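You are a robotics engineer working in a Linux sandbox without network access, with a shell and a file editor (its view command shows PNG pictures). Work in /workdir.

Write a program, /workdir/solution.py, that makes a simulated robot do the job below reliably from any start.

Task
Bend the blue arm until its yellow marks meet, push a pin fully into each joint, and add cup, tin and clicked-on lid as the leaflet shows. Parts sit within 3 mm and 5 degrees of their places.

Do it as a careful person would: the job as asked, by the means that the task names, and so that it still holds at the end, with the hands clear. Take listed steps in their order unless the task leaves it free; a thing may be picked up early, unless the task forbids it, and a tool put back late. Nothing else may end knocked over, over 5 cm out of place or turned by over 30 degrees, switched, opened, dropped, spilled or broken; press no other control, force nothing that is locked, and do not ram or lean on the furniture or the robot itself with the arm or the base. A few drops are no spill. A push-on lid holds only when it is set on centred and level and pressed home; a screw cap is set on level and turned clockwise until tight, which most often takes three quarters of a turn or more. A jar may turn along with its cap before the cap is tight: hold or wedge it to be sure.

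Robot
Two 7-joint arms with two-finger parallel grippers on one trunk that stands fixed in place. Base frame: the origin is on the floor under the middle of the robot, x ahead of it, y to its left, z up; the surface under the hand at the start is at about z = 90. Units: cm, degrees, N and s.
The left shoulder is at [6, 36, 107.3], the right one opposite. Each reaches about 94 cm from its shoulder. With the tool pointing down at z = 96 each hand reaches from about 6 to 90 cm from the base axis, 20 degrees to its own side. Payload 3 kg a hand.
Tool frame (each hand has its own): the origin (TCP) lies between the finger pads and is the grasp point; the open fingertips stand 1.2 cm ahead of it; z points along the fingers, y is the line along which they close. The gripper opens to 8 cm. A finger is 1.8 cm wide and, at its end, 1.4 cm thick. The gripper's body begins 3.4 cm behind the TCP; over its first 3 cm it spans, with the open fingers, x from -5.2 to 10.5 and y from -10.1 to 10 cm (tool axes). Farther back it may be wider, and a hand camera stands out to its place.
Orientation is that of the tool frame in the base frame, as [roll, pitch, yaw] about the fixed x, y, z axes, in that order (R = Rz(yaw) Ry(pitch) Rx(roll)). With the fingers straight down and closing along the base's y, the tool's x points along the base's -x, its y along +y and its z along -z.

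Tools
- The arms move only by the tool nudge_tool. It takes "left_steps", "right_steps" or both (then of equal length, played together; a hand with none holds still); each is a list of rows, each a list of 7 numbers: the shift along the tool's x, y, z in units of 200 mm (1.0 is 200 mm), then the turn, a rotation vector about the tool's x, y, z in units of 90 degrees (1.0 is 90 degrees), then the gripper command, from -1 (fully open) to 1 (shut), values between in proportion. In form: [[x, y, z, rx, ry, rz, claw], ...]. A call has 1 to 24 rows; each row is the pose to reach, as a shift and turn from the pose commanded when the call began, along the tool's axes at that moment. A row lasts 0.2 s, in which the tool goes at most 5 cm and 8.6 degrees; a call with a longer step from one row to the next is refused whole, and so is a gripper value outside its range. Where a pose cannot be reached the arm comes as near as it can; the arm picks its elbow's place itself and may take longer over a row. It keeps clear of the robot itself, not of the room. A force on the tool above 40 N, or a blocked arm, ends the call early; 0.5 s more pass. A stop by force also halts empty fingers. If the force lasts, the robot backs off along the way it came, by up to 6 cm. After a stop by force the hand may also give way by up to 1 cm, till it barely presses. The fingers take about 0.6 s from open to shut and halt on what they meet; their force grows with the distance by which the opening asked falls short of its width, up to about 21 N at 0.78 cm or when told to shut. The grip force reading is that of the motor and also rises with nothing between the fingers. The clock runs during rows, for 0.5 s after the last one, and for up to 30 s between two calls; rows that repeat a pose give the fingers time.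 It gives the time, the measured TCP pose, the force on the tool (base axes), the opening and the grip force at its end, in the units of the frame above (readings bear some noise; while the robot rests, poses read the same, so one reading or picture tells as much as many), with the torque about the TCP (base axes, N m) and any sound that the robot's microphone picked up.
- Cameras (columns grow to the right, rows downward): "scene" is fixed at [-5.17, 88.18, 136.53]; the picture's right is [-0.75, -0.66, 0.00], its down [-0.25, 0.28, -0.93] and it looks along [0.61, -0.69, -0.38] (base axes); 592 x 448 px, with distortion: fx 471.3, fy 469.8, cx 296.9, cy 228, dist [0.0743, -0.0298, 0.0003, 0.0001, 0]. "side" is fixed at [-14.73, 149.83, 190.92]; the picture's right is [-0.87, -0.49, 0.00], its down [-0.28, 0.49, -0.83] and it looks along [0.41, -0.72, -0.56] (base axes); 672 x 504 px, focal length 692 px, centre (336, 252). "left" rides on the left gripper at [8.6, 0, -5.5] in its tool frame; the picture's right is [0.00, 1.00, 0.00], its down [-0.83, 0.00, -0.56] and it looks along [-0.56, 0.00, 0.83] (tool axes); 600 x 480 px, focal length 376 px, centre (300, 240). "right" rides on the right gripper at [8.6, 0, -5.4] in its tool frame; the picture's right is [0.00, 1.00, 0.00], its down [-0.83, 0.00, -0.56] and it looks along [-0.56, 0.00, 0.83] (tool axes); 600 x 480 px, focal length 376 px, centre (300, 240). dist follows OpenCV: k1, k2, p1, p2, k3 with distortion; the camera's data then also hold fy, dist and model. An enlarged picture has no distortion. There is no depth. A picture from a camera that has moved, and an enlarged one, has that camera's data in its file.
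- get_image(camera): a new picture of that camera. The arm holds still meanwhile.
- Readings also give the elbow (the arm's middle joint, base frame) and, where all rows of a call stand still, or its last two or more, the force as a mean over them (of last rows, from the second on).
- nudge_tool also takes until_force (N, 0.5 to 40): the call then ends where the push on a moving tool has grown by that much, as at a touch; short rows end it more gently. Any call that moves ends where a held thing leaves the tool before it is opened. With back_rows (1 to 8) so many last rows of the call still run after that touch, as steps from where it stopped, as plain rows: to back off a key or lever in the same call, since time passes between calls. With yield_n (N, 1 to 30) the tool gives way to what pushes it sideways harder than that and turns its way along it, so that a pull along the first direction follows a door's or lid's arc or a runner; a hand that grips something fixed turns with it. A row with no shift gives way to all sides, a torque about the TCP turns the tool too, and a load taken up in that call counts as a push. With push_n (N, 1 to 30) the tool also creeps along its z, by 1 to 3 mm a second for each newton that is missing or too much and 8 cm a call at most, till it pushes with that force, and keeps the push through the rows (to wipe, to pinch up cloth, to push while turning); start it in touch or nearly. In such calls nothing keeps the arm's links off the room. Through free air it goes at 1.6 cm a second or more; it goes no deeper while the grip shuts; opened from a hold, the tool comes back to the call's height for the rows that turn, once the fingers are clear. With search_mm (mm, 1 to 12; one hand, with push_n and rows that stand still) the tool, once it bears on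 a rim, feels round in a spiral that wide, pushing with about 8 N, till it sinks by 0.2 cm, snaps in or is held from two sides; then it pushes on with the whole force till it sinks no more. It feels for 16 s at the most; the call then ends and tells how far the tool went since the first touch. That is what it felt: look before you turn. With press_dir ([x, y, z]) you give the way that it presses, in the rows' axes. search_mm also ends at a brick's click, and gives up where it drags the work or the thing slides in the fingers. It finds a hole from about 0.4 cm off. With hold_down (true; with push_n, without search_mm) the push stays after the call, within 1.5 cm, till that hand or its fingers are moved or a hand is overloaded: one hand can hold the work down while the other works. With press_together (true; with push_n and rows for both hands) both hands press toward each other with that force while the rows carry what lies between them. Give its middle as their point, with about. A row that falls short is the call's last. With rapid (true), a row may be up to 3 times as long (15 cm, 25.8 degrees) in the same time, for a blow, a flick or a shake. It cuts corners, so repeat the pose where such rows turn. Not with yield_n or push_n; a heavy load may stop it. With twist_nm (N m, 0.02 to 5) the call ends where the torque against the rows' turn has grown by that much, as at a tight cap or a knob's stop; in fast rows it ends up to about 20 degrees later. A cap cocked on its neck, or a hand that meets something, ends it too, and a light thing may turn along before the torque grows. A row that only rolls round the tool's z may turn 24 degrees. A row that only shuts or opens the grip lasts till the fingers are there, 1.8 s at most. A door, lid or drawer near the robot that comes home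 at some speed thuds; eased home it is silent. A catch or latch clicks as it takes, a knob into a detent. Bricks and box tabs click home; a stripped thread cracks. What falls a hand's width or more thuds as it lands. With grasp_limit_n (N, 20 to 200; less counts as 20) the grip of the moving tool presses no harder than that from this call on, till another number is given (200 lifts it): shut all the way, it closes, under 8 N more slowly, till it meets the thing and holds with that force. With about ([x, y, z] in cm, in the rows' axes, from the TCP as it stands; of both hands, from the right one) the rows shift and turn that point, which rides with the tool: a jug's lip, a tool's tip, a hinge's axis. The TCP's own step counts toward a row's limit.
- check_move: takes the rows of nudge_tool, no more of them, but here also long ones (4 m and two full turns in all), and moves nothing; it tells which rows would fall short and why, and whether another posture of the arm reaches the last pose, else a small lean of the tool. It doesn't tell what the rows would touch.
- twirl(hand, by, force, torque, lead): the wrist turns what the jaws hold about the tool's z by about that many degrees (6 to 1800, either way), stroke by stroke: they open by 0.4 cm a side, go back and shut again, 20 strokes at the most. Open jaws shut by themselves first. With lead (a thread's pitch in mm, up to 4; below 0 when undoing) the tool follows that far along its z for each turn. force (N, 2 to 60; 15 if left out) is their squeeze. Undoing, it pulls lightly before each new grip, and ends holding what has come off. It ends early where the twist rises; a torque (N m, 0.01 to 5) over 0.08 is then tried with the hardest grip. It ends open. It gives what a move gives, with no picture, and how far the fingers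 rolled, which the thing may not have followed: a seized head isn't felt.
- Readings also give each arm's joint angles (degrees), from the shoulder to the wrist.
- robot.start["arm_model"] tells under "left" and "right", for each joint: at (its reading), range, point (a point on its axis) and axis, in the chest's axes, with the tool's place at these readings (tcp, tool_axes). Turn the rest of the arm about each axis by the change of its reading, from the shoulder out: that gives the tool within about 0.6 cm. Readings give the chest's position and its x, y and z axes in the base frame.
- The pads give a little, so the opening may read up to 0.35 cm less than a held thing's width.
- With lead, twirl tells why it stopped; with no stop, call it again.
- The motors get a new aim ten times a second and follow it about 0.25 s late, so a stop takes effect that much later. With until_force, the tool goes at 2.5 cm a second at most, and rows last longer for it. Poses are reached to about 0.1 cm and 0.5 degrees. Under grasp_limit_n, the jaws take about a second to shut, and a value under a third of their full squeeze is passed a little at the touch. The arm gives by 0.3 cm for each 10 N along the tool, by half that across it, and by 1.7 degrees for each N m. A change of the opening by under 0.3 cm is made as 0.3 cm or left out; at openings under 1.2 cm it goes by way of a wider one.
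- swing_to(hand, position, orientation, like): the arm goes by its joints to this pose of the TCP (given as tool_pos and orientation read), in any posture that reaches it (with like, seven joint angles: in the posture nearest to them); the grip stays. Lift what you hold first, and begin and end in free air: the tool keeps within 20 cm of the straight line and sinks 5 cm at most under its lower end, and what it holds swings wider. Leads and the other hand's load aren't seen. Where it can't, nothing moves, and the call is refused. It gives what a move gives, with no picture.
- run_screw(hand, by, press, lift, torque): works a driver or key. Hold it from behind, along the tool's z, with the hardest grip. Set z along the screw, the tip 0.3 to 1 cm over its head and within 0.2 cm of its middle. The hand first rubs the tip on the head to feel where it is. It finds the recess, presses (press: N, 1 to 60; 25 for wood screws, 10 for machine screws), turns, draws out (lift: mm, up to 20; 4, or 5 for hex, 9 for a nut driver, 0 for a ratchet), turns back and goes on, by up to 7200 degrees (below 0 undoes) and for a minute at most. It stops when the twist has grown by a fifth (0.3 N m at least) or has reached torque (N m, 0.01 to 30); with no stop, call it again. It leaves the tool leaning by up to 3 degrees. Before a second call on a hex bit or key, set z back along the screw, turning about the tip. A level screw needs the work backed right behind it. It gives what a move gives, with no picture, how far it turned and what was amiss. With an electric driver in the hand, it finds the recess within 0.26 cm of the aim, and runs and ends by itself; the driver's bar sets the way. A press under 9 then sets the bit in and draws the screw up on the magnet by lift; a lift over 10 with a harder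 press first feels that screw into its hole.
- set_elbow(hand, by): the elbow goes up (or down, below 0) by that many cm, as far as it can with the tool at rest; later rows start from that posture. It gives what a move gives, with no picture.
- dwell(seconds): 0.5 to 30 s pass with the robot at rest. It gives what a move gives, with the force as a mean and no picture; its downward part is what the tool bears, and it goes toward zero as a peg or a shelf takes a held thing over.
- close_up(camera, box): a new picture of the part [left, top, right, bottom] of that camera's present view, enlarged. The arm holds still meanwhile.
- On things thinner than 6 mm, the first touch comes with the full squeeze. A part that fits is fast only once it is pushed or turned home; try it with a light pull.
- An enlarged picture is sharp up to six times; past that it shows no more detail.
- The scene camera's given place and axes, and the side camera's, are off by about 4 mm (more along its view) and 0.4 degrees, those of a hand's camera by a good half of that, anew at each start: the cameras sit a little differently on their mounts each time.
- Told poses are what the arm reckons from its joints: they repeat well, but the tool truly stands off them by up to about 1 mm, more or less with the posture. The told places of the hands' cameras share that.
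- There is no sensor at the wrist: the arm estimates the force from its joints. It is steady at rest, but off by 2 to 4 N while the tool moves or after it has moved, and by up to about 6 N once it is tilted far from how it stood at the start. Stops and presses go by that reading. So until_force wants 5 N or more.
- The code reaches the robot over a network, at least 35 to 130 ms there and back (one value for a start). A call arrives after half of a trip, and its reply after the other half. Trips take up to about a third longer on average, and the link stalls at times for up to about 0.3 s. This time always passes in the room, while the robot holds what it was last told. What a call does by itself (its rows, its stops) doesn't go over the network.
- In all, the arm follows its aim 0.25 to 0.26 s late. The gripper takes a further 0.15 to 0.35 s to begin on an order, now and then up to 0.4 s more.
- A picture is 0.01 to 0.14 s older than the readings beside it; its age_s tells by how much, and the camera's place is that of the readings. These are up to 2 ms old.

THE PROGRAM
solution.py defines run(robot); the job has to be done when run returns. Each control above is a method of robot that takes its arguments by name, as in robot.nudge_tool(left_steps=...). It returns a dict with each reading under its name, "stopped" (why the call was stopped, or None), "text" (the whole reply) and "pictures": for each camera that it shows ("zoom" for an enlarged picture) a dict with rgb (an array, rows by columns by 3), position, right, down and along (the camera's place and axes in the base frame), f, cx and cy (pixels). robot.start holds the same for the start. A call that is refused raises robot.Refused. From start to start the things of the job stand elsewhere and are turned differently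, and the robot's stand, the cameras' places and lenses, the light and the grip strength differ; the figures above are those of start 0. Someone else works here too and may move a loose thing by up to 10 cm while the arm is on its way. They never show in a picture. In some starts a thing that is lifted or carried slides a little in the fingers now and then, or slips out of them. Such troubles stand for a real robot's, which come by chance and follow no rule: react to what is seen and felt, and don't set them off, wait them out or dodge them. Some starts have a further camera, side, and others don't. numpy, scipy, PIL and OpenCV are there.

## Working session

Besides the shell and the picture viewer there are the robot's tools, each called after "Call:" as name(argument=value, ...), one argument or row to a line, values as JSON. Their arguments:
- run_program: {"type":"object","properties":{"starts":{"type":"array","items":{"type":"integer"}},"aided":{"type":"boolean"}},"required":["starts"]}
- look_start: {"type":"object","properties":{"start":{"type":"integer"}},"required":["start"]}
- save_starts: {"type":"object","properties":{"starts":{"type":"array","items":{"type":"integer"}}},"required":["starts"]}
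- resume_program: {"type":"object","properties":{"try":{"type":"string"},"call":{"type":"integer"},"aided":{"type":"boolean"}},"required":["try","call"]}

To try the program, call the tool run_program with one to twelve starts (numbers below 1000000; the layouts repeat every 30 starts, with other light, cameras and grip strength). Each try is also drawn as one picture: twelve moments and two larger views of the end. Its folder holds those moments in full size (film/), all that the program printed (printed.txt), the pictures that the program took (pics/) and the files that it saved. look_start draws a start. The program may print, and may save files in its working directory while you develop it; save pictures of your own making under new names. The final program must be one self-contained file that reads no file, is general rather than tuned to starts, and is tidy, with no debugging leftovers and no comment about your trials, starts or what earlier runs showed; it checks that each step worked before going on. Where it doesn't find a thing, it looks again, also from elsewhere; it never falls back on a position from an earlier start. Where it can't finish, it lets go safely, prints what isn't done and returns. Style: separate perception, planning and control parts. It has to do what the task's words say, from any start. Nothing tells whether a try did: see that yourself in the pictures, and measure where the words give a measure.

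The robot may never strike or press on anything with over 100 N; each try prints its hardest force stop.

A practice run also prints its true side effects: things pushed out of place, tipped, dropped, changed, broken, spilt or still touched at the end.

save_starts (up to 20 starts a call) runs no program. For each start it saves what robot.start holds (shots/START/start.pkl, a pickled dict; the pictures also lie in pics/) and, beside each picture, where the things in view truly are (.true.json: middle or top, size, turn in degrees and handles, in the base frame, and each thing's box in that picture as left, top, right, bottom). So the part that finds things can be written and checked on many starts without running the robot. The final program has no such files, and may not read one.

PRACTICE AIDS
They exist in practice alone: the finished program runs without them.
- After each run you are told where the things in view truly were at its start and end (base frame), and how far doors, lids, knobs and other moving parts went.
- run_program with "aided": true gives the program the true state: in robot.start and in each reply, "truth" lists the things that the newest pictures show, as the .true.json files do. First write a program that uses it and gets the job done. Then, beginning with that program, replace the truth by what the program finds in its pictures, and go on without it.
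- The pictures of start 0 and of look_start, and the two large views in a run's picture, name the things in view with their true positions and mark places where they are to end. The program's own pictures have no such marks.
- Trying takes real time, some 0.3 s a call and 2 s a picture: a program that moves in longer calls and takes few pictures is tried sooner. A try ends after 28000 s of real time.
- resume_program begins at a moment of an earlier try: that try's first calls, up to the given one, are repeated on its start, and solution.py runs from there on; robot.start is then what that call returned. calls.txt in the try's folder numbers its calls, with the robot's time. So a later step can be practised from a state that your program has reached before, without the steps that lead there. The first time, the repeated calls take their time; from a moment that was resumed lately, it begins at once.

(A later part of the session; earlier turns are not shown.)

```bash
cd /workdir; cat src/d_find.py src/d_parts.py src/e_tracker.py src/g_move_looks.py
```

```text
# --------------------------------------------------------------------------
# Perception: finding the blue arm, the pin holder and the leaflet
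# --------------------------------------------------------------------------

# The part of the table that is searched, and the size of a cell in its maps.
AREA_X, AREA_Y, CELL = (26.0, 95.0), (-75.0, 75.0), 0.5


def table_cells(height, cell=CELL):
    xs, ys = np.meshgrid(np.arange(*AREA_X, cell), np.arange(*AREA_Y, cell))
    return np.dstack([xs, ys, np.full(xs.shape, height)])


def blueness(view):
    tint = tinted(view.rgb, BLUE)
    return np.clip((tint - np.median(tint) - 0.2) / 0.3, 0, 1)


def darkness(view):
    light = tinted(view.rgb, (0, 0, 1))
    return np.clip((np.percentile(light, 65) - light) / 0.8, 0, 1)


def hull(views, quality, height, hiders=()):
    """A map at some height of how much of a quality each cell has in the view that shows the least of it."""
    maps = [view.at(np.where(view.mask(hiders), np.nan, quality(view)).astype(np.float32), table_cells(height))
            for view in views]
    return np.nan_to_num(np.fmin.reduce(maps), nan=0.3)


def standing_out(field, outline, turn):
    """For each cell, by how much the field is higher within an outline placed there than just outside."""
    half = math.ceil((np.linalg.norm(outline, axis=1).max() + 2) / CELL)
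    inner = np.zeros((2 * half + 1,) * 2, np.uint8)
    corners = outline @ spin(Z * turn)[:2, :2].T / CELL + half
    cv2.fillConvexPoly(inner, (16 * corners).round().astype(np.int32), 1, shift=4)
    outer = cv2.dilate(inner, np.ones((7, 7))) - inner
    inner -= cv2.erode(inner, np.ones((9, 9)))
    return cv2.filter2D(field.astype(np.float32), -1, inner / inner.sum() - outer / outer.sum())


def best_cell(scores):
    """The score, place and turn of the best cell among maps for several turns."""
    turn = max(scores, key=lambda turn: scores[turn].max())
    return scores[turn].max(), table_cells(TABLE).reshape(-1, 3)[scores[turn].argmax()], turn


def find_base(views):
    """The likeliest place and yaw of the blue arm's base."""
    disc = standing_out(hull(views, blueness, TABLE + BASE_TOP - 0.5), circle(7.4), 0)
    plate = hull(views, darkness, TABLE + PLATE_TOP / 2)
    _, place, yaw = best_cell({turn: 2 * disc + standing_out(plate, rectangle(*PLATE), turn)
                               for turn in range(-180, 180, 3)})
    return np.append(place, yaw)


def find_angle(views, values, joint, others):
    """A joint's angle, tried from all over its range. The joints before it have to be known."""
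    def link(angle):
        frame = link_poses(with_angle(values, joint, angle[0]))[joint + 1]
        return [(item, frame) for item in LINKS[joint + 1]]

    hiders = blue_arm(values, joint + 1) + list(others)
    fits = [fit_edges(views, link, [angle], np.eye(1) * 8.0 ** 2, (1.2, 0.6, 0.3), None, hiders, 0.6, 0.15)
            for angle in np.arange(*JOINT_RANGES[joint], 8.0) + 4]
    return max(fits, key=lambda fit: fit.count * fit.quality).values[0]


def find_holder(views, others):
    dark = hull(views, darkness, TABLE + 3, others)
    score, place, turn = best_cell({turn: standing_out(dark, HOLDER.corners[:4, :2], turn)
                                    for turn in range(0, 180, 3)})
    return Pose(place, spin(Z * turn)) if score > 0.4 else None


def find_leaflet(views, others):
    """The leaflet's frame, or None. Its print is the same in several views where they meet its face."""
    prints = []
    for view in views:
        light = tinted(view.rgb, (0.5, 0.5, 0))
        detail = cv2.GaussianBlur(light, (0, 0), 3) - cv2.GaussianBlur(light, (0, 0), 10)
        covered = cv2.dilate(view.mask(others).astype(np.uint8), np.ones((15, 15)))
        prints.append(np.where(covered, np.nan, np.clip(detail / 0.1, -1, 1)).astype(np.float32))
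    across, window = np.arange(-90.0, 90.0), np.ones(round(LEAFLET_WIDTH))

    def face(plane):
        frame = Pose(vec(0, 20, TABLE) + plane[0] * heading(plane[1]), spin(Z * plane[1]))
        sheet = frame(np.linspace(0.02, 0.9, 22)[:, None, None] * LEAFLET_RISE + across[:, None] * Y)
        return frame, np.array([view.at(image, sheet) for view, image in zip(views, prints)])

    def likeness(plane):
        seen = np.nan_to_num(face(plane)[1])
        return np.convolve((seen.sum(0) ** 2 - (seen ** 2).sum(0)).mean(0), window, "same")

    plane = (0, 0)
    for distances, turns in ((np.arange(55, 100), range(-36, 37, 3)), ((-0.5, 0, 0.5), range(-2, 3))):
        plane = max(((plane[0] + d, plane[1] + t) for d in distances for t in turns),
                    key=lambda plane: likeness(plane).max())
    alike, (frame, seen) = likeness(plane), face(plane)
    printed = np.nansum(np.abs(seen) - 0.35, (0, 1)) / np.maximum(20, np.isfinite(seen).sum((0, 1)))
    middle = np.where(alike > 0.6 * alike.max(), np.convolve(printed, window, "same"), -np.inf).argmax()
    return frame.shifted(frame.R[:, 1] * across[middle]) if alike.max() > 8 else None


# --------------------------------------------------------------------------
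# Perception: finding the loose parts
# --------------------------------------------------------------------------

# How each part can come to rest: the rise of its axis, and the height of its frame.
RESTS = {"pin": ((0, HEAD_RADIUS), (90, HEAD_HALF)), "cup": ((90, 0), (8, 1.76), (-90, CUP_TOP)),
         "tin": ((90, 0), (9, 1.68), (-90, TIN_TOP), (-7, 2.85)), "lid": ((90, 0), (-35, 2.62))}
# The point on each part's axis that catches the eye, and how far from it the eye may be caught.
EYE_CATCHER = {"pin": (0.0, 0.6), "cup": (2.8, 2.0), "tin": (4.0, 3.0), "lid": (1.5, 2.0)}
GRAIN = 0.15


def resting_axes(rise, step):
    """The directions, step degrees apart, of a part's axis that rises by so much."""
    turns = range(0, 360, step) if abs(rise) < 90 else (0,)
    return [heading(turn) * polar(rise)[0] + Z * polar(rise)[1] for turn in turns]


def log_slopes(view, blur):
    """How the logarithms of the colours change along rows and columns, per blur pixels."""
    logs = cv2.GaussianBlur(np.log(view.rgb + 8.0), (0, 0), 0.9 * blur)
    return [cv2.Sobel(logs, cv2.CV_32F, *order, scale=blur / 8) for order in ((1, 0), (0, 1))]


def eye_catchers(view, kind, others):
    """Pixels at which a part of some kind may be, the likeliest first."""
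    scale = view.f * max(0.5, -view.camera.z[2]) / (view.camera.p[2] - TABLE)
    free = ~view.mask([part for part in others if part[0] is not LINKS[0][0]])
    reddish, yellowish = tinted(view.rgb, (1, -1, 0)), tinted(view.rgb, (0, 1, -1))
    if kind == "pin":
        cue = cv2.GaussianBlur(np.float32(free & (reddish > 0.65) & (yellowish < 0.4)), (0, 0), 0.5 * scale) / 0.3
    elif kind == "cup":
        cue = cv2.GaussianBlur(np.float32(free & (reddish > 0.25) & (yellowish > 0.5)), (0, 0), 1.8 * scale) / 0.2
    else:
        u, v = (np.tanh(slope.mean(2) / 0.08) * free for slope in log_slopes(view, max(1.0, GRAIN * scale)))
        uu, uv, vv = (cv2.GaussianBlur(product, (0, 0), 1.6 * scale) for product in (u * u, u * v, v * v))
        cue = ((uu + vv) / 2 - np.hypot((uu - vv) / 2, uv)) / 0.025
    rows, columns = np.nonzero((cue > 1) & (cue >= cv2.dilate(cue, np.ones((round(1.5 * scale),) * 2))) & free)
    pixels = np.column_stack([columns, rows])[np.argsort(-cue[rows, columns])]
    spots = view.on_level(pixels, TABLE + 1)
    on_table = (spots[:, 0] > AREA_X[0]) & (spots[:, 0] < AREA_X[1]) & (np.abs(spots[:, 1]) < AREA_Y[1])
    return pixels[on_table & (np.linalg.norm(spots - view.camera.p, axis=1) < 80)][:8]


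def matching_poses(view, kind, pixel, rests, scene, others):
    """Resting poses of a part near a pixel, the one whose outline lies best on the picture's edges first."""
    along, reach = EYE_CATCHER[kind]
    floor = scene.floor_at(view.on_level(pixel, TABLE + 1.5))
    grain = max(1.0, GRAIN * view.f / ((view.on_level(pixel, floor + 1) - view.camera.p) @ view.camera.z))
    slopes = log_slopes(view, grain)
    steps = np.arange(-round(reach / GRAIN), round(reach / GRAIN) + 1) * grain
    shifts = np.array(list(itertools.product(steps, steps)))
    found = []
    for rise, height in rests:
        for axis in resting_axes(rise, 12):
            def pose_at(spot):
                return frame_on(view.on_level(spot, floor + height + along * axis[2]) - along * axis, axis)

            edges = Edges(view, Thing(kind, pose_at(pixel)).placed(), others, 0.5)
            if len(edges.pixels) > 8:
                across = sum(view.sample(edges.pixels + shifts[:, None], slope) * edges.normals[:, i:i + 1]
                             for i, slope in enumerate(slopes))
                strength = np.where(edges.tints.any(1), -(across * edges.tints).sum(2), np.abs(across.mean(2)))
                scores = np.tanh(strength / 0.1).sum(1) / (len(edges.pixels) + 8)
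                found.append((scores.max(), pose_at(pixel + shifts[scores.argmax()])))
    return [pose for _, pose in sorted(found, key=lambda match: -match[0])]


def distinct(poses):
    """Those of the poses whose axes differ well from all before them."""
    kept = []
    for pose in poses:
        if all(angle_between(pose.z, other.z) > 30 for other in kept):
            kept.append(pose)
    return kept


def fit_part(kind, guess, views, others, spread, frame=np.eye(3), reaches=(0.5, 0.25, 0.12), close=False, spacing=0.3):
    """A part's pose near a guess, and the fit. spread holds the shifts and turns to expect in a frame."""
    pivot = guess(Z * EYE_CATCHER[kind][0])

    def pose_of(values):
        turn = spin(frame @ values[3:])
        return Pose(pivot + frame @ values[:3] + turn @ (guess.p - pivot), turn @ guess.R)

    def shape(values):
        return list(zip((CLOSE_PARTS if close else PARTS)[kind], itertools.repeat(pose_of(values))))

    fit = fit_edges(views, shape, np.zeros(6), np.diag(np.square(spread)), reaches,
                    others=others, spacing=spacing, tolerance=0.07)
    return pose_of(fit.values), fit


def settled(kind, pose, scene):
    """The resting pose that is nearest to a pose. A part may lean where it lies on something."""
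    rise = 90 - angle_between(pose.z, Z)
    rest, height = min(RESTS[kind], key=lambda rest: abs(rest[0] - rise))
    axis = pose.z if 5 < abs(rest - rise) < 20 else heading(azimuth(pose.z)) * polar(rest)[0] + Z * polar(rest)[1]
    return frame_on(np.append(pose.p[:2], scene.floor_at(pose.p) + height), axis)


def best_of(fits):
    return max(fits, key=lambda pair: pair[1].count * pair[1].quality)


def fit_resting(kind, guess, views, scene, others):
    """A resting pose near a guess. A pin's shaft is tried at several angles, as its gleam and shadow mislead."""
    lying = abs(guess.z[2]) < 0.95
    spread = (0.6, 0.6, 0.02) + ((1.5, 1.5, 15) if lying else (0.2, 0.2, 0.2))
    pose, fit = fit_part(kind, settled(kind, guess, scene), views, others, spread)
    if kind == "pin" and lying and fit.quality < 0.9:
        turned = [Pose(pose.p, spin(Z * turn) @ pose.R) for turn in (-12, -6, 6, 12)]
        pose, fit = best_of([(pose, fit)] + [fit_part(kind, other, views, others, spread, reaches=(0.15, 0.1))
                                             for other in turned])
    return settled(kind, pose, scene), fit


# --------------------------------------------------------------------------
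# Perception: keeping the scene up to date
# --------------------------------------------------------------------------

COUNTS = {"cup": 1, "pin": 4, "tin": 1, "lid": 1}
MOUNT_SPREAD = (0.2, 0.2, 0.3, 0.25, 0.25, 0.25)
# How far the tool may truly stand off its told pose.
STRAY_SPREAD = (0.07, 0.07, 0.07, 0.1, 0.1, 0.1)
# Shifts and turns that a part may have made between the fingers, the least first.
SLIPS = sorted(itertools.product((0, -0.25, 0.25, -0.5, 0.5), (0, -10, 10, -20, 20, -30, 30)),
               key=lambda slip: 30 * abs(slip[0]) + abs(slip[1]))
# The share of a part's edges that a picture has to confirm.
TRUSTED = 0.52


def convincing(kind, pose, fit, count):
    """Whether a fit shows a loose part.

    A pin's head alone does not tell which way round it lies, and a vessel on its side is easily
    mistaken for any two long edges.
    """
    if fit.quality <= TRUSTED or fit.count <= count:
        return False
    if kind == "pin":
        shown, shares = fit.by_group([1] * len(PARTS[kind]))
        return shown[1] < 15 or shares[1] > 0.3
    return abs(pose.z[2]) > 0.9 or fit.evenness > 0.35


class Tracker:
    """Follows the things on the table, and learns how each hand's camera truly sits on its mount.

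    The scene holds the blue arm where it stands relative to the tool's told pose at the last look;
    offset tells how far that is from its true place.
    """

    def __init__(self):
        self.scene = Scene()
        self.mounts, self.offset = np.zeros(12), np.zeros(8)
        self.covariance = np.diag(np.square((1, 1, 0.05, 4, 1, 1, 1, 1) + 2 * MOUNT_SPREAD))
        self.unseen = np.zeros((0, 3))

    @staticmethod
    def camera(view, mounts, stray=np.zeros(6)):
        first = 6 * HANDS.index(view.hand)
        true_mount = view.tool @ small_pose(stray) @ CAMERA @ small_pose(mounts[first:first + 6])
        return true_mount @ (view.tool @ CAMERA).inverse() @ view.told

    def calibrate(self, views):
        """Learn a camera's mount from its open fingers, which stand alike in all of its views."""
        blend = copy.copy(views[0])
        blend.rgb, blend.gap = np.mean([view.rgb for view in views], 0), None
        fingers = [(solid, blend.tool) for solid in finger_solids(views[0].gap)]
        first = 6 * HANDS.index(blend.hand)
        guesses = [self.mounts + shift * np.eye(12)[first + axis]
                   for axis, shift in ((0, 0.0), (0, -0.25), (0, 0.25), (1, -0.25), (1, 0.25))]
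        fit = max((fit_edges([blend], lambda _: fingers, guess, self.covariance[8:, 8:], (0.7, 0.4, 0.2, 0.1, 0.06),
                             lambda values, _: self.camera(blend, values), spacing=0.1, tolerance=0.04)
                   for guess in guesses), key=lambda fit: fit.quality)
        if fit.quality > 0.7:
            self.mounts, self.covariance[8:, 8:] = fit.values, fit.covariance + np.eye(12) * 0.02 ** 2

    def survey(self, views):
        """Find the blue arm, the furniture and the parts. Tells whether the blue arm was found."""
        scene = self.scene
        for hand in HANDS:
            self.calibrate([view for view in views if view.hand == hand])
        for view in views:
            view.camera = self.camera(view, self.mounts)
        scene.arm = np.append(find_base(views), np.zeros(4))
        if not self.find_joints(views):
            scene.arm = None
            return False
        for name, solid, find in (("holder", HOLDER, find_holder), ("leaflet", LEAFLET, find_leaflet)):
            pose = find(views, scene.solids())
            if pose is not None:
                scene.furniture[name] = (solid, pose)
        self.search_anew()
        self.search(views)
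        return True

    def fit_arm(self, views, arm, covariance, reaches, links=5):
        """Fit the first links of the blue arm, the cameras' mounts and how the tool strays in each view."""
        prior = np.concatenate([arm, self.mounts, np.zeros(6 * len(views))])
        return fit_edges(views, lambda values: self.scene.assembly(values[:8], links), prior,
                         block_diag(covariance, np.diag(np.square(STRAY_SPREAD * len(views)))), reaches,
                         lambda values, i: self.camera(views[i], values[8:20], values[20 + 6 * i:]),
                         self.scene.solids(links=0), 0.5)

    def adopt(self, fit, views):
        """Take a fit over if all links agree with the views, and tell whether they do."""
        sizes = [len(items) for items in LINKS] + [len(PARTS[thing.kind]) for thing in self.scene.riders()]
        shown, shares = fit.by_group(sizes)
        self.last=fit;fit.parts=(shown,shares)  # dev
        good = fit.quality > 0.6 and fit.count > 40 and (shares[:5][shown[:5] > 30] > 0.5).all()
        if good:
            self.covariance, self.mounts = fit.covariance[:20, :20], fit.values[8:20]
            self.offset[:3] = -views[0].tool.R @ fit.values[20:23] * (len(views) == 1)
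            self.scene.set_arm(fit.values[:8] + self.offset)
        for view in views:
            view.camera = self.camera(view, self.mounts)
        return good

    def find_joints(self, views):
        """Find all joint angles afresh, from the base outward."""
        arm, covariance = self.scene.arm - self.offset, self.covariance.copy()
        covariance[4:8, 4:8] += np.eye(4) * 10.0 ** 2
        for joint in range(4):
            arm = self.fit_arm(views, arm, covariance, (1.0, 0.5, 0.25), joint + 1).values[:8]
            arm[4 + joint] = find_angle(views, arm, joint, self.scene.solids(links=0))
        return self.adopt(self.fit_arm(views, arm, covariance, (0.8, 0.4, 0.2, 0.12)), views)

    def loosen(self, spreads):
        """Take in that each joint may have turned by about so much."""
        self.covariance[4:8, 4:8] += np.diag(np.square(spreads))

    def follow_arm(self, view):
        """Refit the blue arm. Tells whether the view shows it as expected."""
        return self.adopt(self.fit_arm([view], self.scene.arm - self.offset, self.covariance, (0.7, 0.4, 0.2, 0.12)),
                          [view])

    def follow_parts(self, view, held=None):
        """Refit the loose parts that the view should show, and look for any that have been moved."""
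        scene = self.scene
        for thing in scene.things:
            others = scene.solids([thing])
            if thing is held or not thing.sure:
                thing.sightings = []
            if thing.link is None and thing is not held and view.sees(thing.skin(), others).mean() > 0.5:
                guess = self.way_up(thing, view, others) if thing.fallen and thing.kind != "pin" else thing.pose
                pose, fit = fit_resting(thing.kind, guess, [view], scene, others)
                if convincing(thing.kind, pose, fit, 15):
                    thing.pose, thing.sure = pose, True
                elif view.shows(thing, others, 0.7):
                    thing.sure = False
        self.search([view])

    def way_up(self, thing, view, others):
        """The resting pose of a fallen vessel that agrees best with its latest views; one alone may mislead."""
        thing.sightings = thing.sightings[-3:] + [view]
        fits = self.fits_near(thing.kind, view.project(thing.middle), view, thing.sightings, others, True)
        return best_of([fit_resting(thing.kind, thing.pose, thing.sightings, self.scene, others)] + fits)[0]

    def proud(self, thing, seat, way, view):
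        """How far a part that was put in along a way stands out of its seat; None where the view does not show it."""
        if abs(unit(seat.p - view.camera.p) @ way) > 0.9:
            return None
        others, spread = self.scene.solids([thing]), (0.05, 0.05, 0.4, 1, 1, 1)
        fits = [fit_part(thing.kind, seat.shifted(-out * way), [view], others, spread, axes_along(way), spacing=0.2)
                for out in (np.arange(0, SHAFT - 0.5, 0.6) if thing.kind == "pin" else (0.0,))]
        pose, fit = best_of(fits)
        self.last=fit  # dev
        return (seat.p - pose.p) @ way if fit.quality > TRUSTED and fit.count > 15 else None

    def missing(self, kind):
        return COUNTS[kind] - sum(thing.sure for thing in self.scene.things if thing.kind == kind)

    def search_anew(self):
        """Count all of the table as not yet searched."""
        cells = table_cells(TABLE + 1.5, 3.0).reshape(-1, 1, 3)
        self.unseen = cells[clearance(np.dstack([cells, np.zeros((len(cells), 1))]), self.scene.solids()) > 0, 0]

    def next_to_search(self, near):
        """The spot that is nearest to a given one among those not yet searched, or None."""
        if not len(self.unseen):
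            return None
        nearest = np.linalg.norm(self.unseen - near, axis=1).argmin()
        spot = self.unseen[nearest]
        self.unseen = self.unseen[np.linalg.norm(self.unseen - spot, axis=1) > 4]
        return spot

    def search(self, views):
        scene = self.scene
        for kind, view in itertools.product(COUNTS, views):
            if self.missing(kind) > 0 or kind in ("pin", "cup"):
                self.search_view(kind, view, views)
        for kind in COUNTS:
            if self.missing(kind) <= 0:
                scene.things = [thing for thing in scene.things if thing.sure or thing.kind != kind]
        for view in views:
            if len(self.unseen):
                rays = [view.sees(self.unseen + shift, scene.solids()) for shift in (2 * X, -2 * X, 2 * Y, -2 * Y)]
                close = np.linalg.norm(self.unseen - view.camera.p, axis=1) < 62
                self.unseen = self.unseen[(np.sum(rays, 0) < 3) | ~close]

    def fits_near(self, kind, pixel, view, views, others, any_way_up):
        """The best fit near a pixel of a part that rests as usual, and of one that does not; each if it convinces."""
        found = []
        for rests in (RESTS[kind][:1], RESTS[kind][1:])[:1 + any_way_up]:
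            fits = [fit_resting(kind, guess, views, self.scene, others)
                    for guess in distinct(matching_poses(view, kind, pixel, rests, self.scene, others))[:3]]
            if fits and convincing(kind, *best_of(fits), 25):
                found.append(best_of(fits))
        return found

    def search_view(self, kind, view, views):
        def lost():
            return [thing for thing in self.scene.things if not thing.sure]

        for pixel in eye_catchers(view, kind, self.scene.solids(lost())):
            known = self.scene.solids(lost())
            fits = self.fits_near(kind, pixel, view, views, known, any(thing.kind == kind for thing in lost()))
            if fits:
                thing = Thing(kind, best_of(fits)[0])
                if view.shows(thing, known, 0.4) and clearance(thing.bulk(), known) > -0.7:
                    self.enter(thing, view)

    def enter(self, found, view):
        """Add a part to the scene, as the nearest one of its kind that has been lost if there is any."""
        lost = [thing for thing in self.scene.loose(found.kind) if not thing.sure]
        if lost:
            thing = min(lost, key=lambda thing: np.linalg.norm(thing.pose.p - found.pose.p))
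            thing.pose, thing.sure, thing.sightings = found.pose, True, [view]
        else:
            self.scene.things.append(found)

    def in_hand(self, thing, view):
        """The pose of a held part: the least slip among those that explain its outline best. None if none does."""
        def score(pose, fit):
            end_on = thing.kind == "pin" and fit.by_group([1, 1, 1])[0][1] < 8
            likelihood = math.exp(-(angle_between(pose.z, thing.pose.z) / 35) ** 2) * (0.3 if end_on else 1.0)
            return fit.length * fit.quality ** 12 * likelihood

        pivot = thing.pose(Z * EYE_CATCHER[thing.kind][0])
        sight = Pose(pivot, axes(pivot - view.camera.p, view.tool.R[:, 1]))
        guesses = [sight @ Pose(Y * shift, spin(X * turn)) @ sight.inverse() @ thing.pose for shift, turn in SLIPS]
        others = self.scene.solids([thing])
        fits = [fit_part(thing.kind, guess, [view], others, (0.05, 0.3, 0.15, 8, 1, 1), sight.R,
                         (0.2, 0.12, 0.08, 0.06), close=True, spacing=0.12) for guess in guesses]
        scores = np.array([score(pose, fit) for pose, fit in fits])
        pose, fit = fits[np.argmax(scores >= 0.9 * scores.max())]
        self.last=fit  # dev
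        return pose if fit.quality > TRUSTED and fit.count > 25 else None


# --------------------------------------------------------------------------
# Planning: where to look from
# --------------------------------------------------------------------------

# What the hands keep out of until the things on the table have been found.
UNKNOWN = [(box(45, 110, -60, 70, TABLE, TABLE + 31), Pose())]
# The first looks, each as the hand, the camera's place and the point it aims at.
SURVEY = (("right", vec(32, -42, 138), vec(56, -38, TABLE)), ("right", vec(36, -12, 138), vec(62, -4, TABLE)),
          ("right", vec(50, -28, 140), vec(78, 6, TABLE + 6)), ("left", vec(38, 14, 138), vec(68, 20, TABLE)),
          ("left", vec(52, 44, 141), vec(78, 18, TABLE + 4)), ("left", vec(34, 46, 138), vec(58, 38, TABLE)))


def look_ways(eye, target, obstacles, hiders=()):
    """Poses of an open hand whose camera sees the target from near the given place."""
    frame, distance = axes_along(eye - target), np.linalg.norm(eye - target)
    ways = []
    for tilt, turn in [(0, 0)] + list(itertools.product((12, 25, 40), range(0, 360, 60))):
        out = frame @ spin(heading(turn) * tilt) @ Z
        place = target + distance * out
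        if first_hit(hiders, place, (target - place)[None])[0][0] > 1 - 1.0 / distance:
            for roll in range(-135, 181, 45):
                camera = Pose(place, axes(-out, Y if abs(out[1]) < 0.9 else X) @ spin(Z * roll))
                step = Step(camera @ CAMERA.inverse(), 8.0, obstacles, room=SWING_ROOM)
                ways.append(Way([step], tilt / 8 + abs(roll) / 200))
    return ways
```

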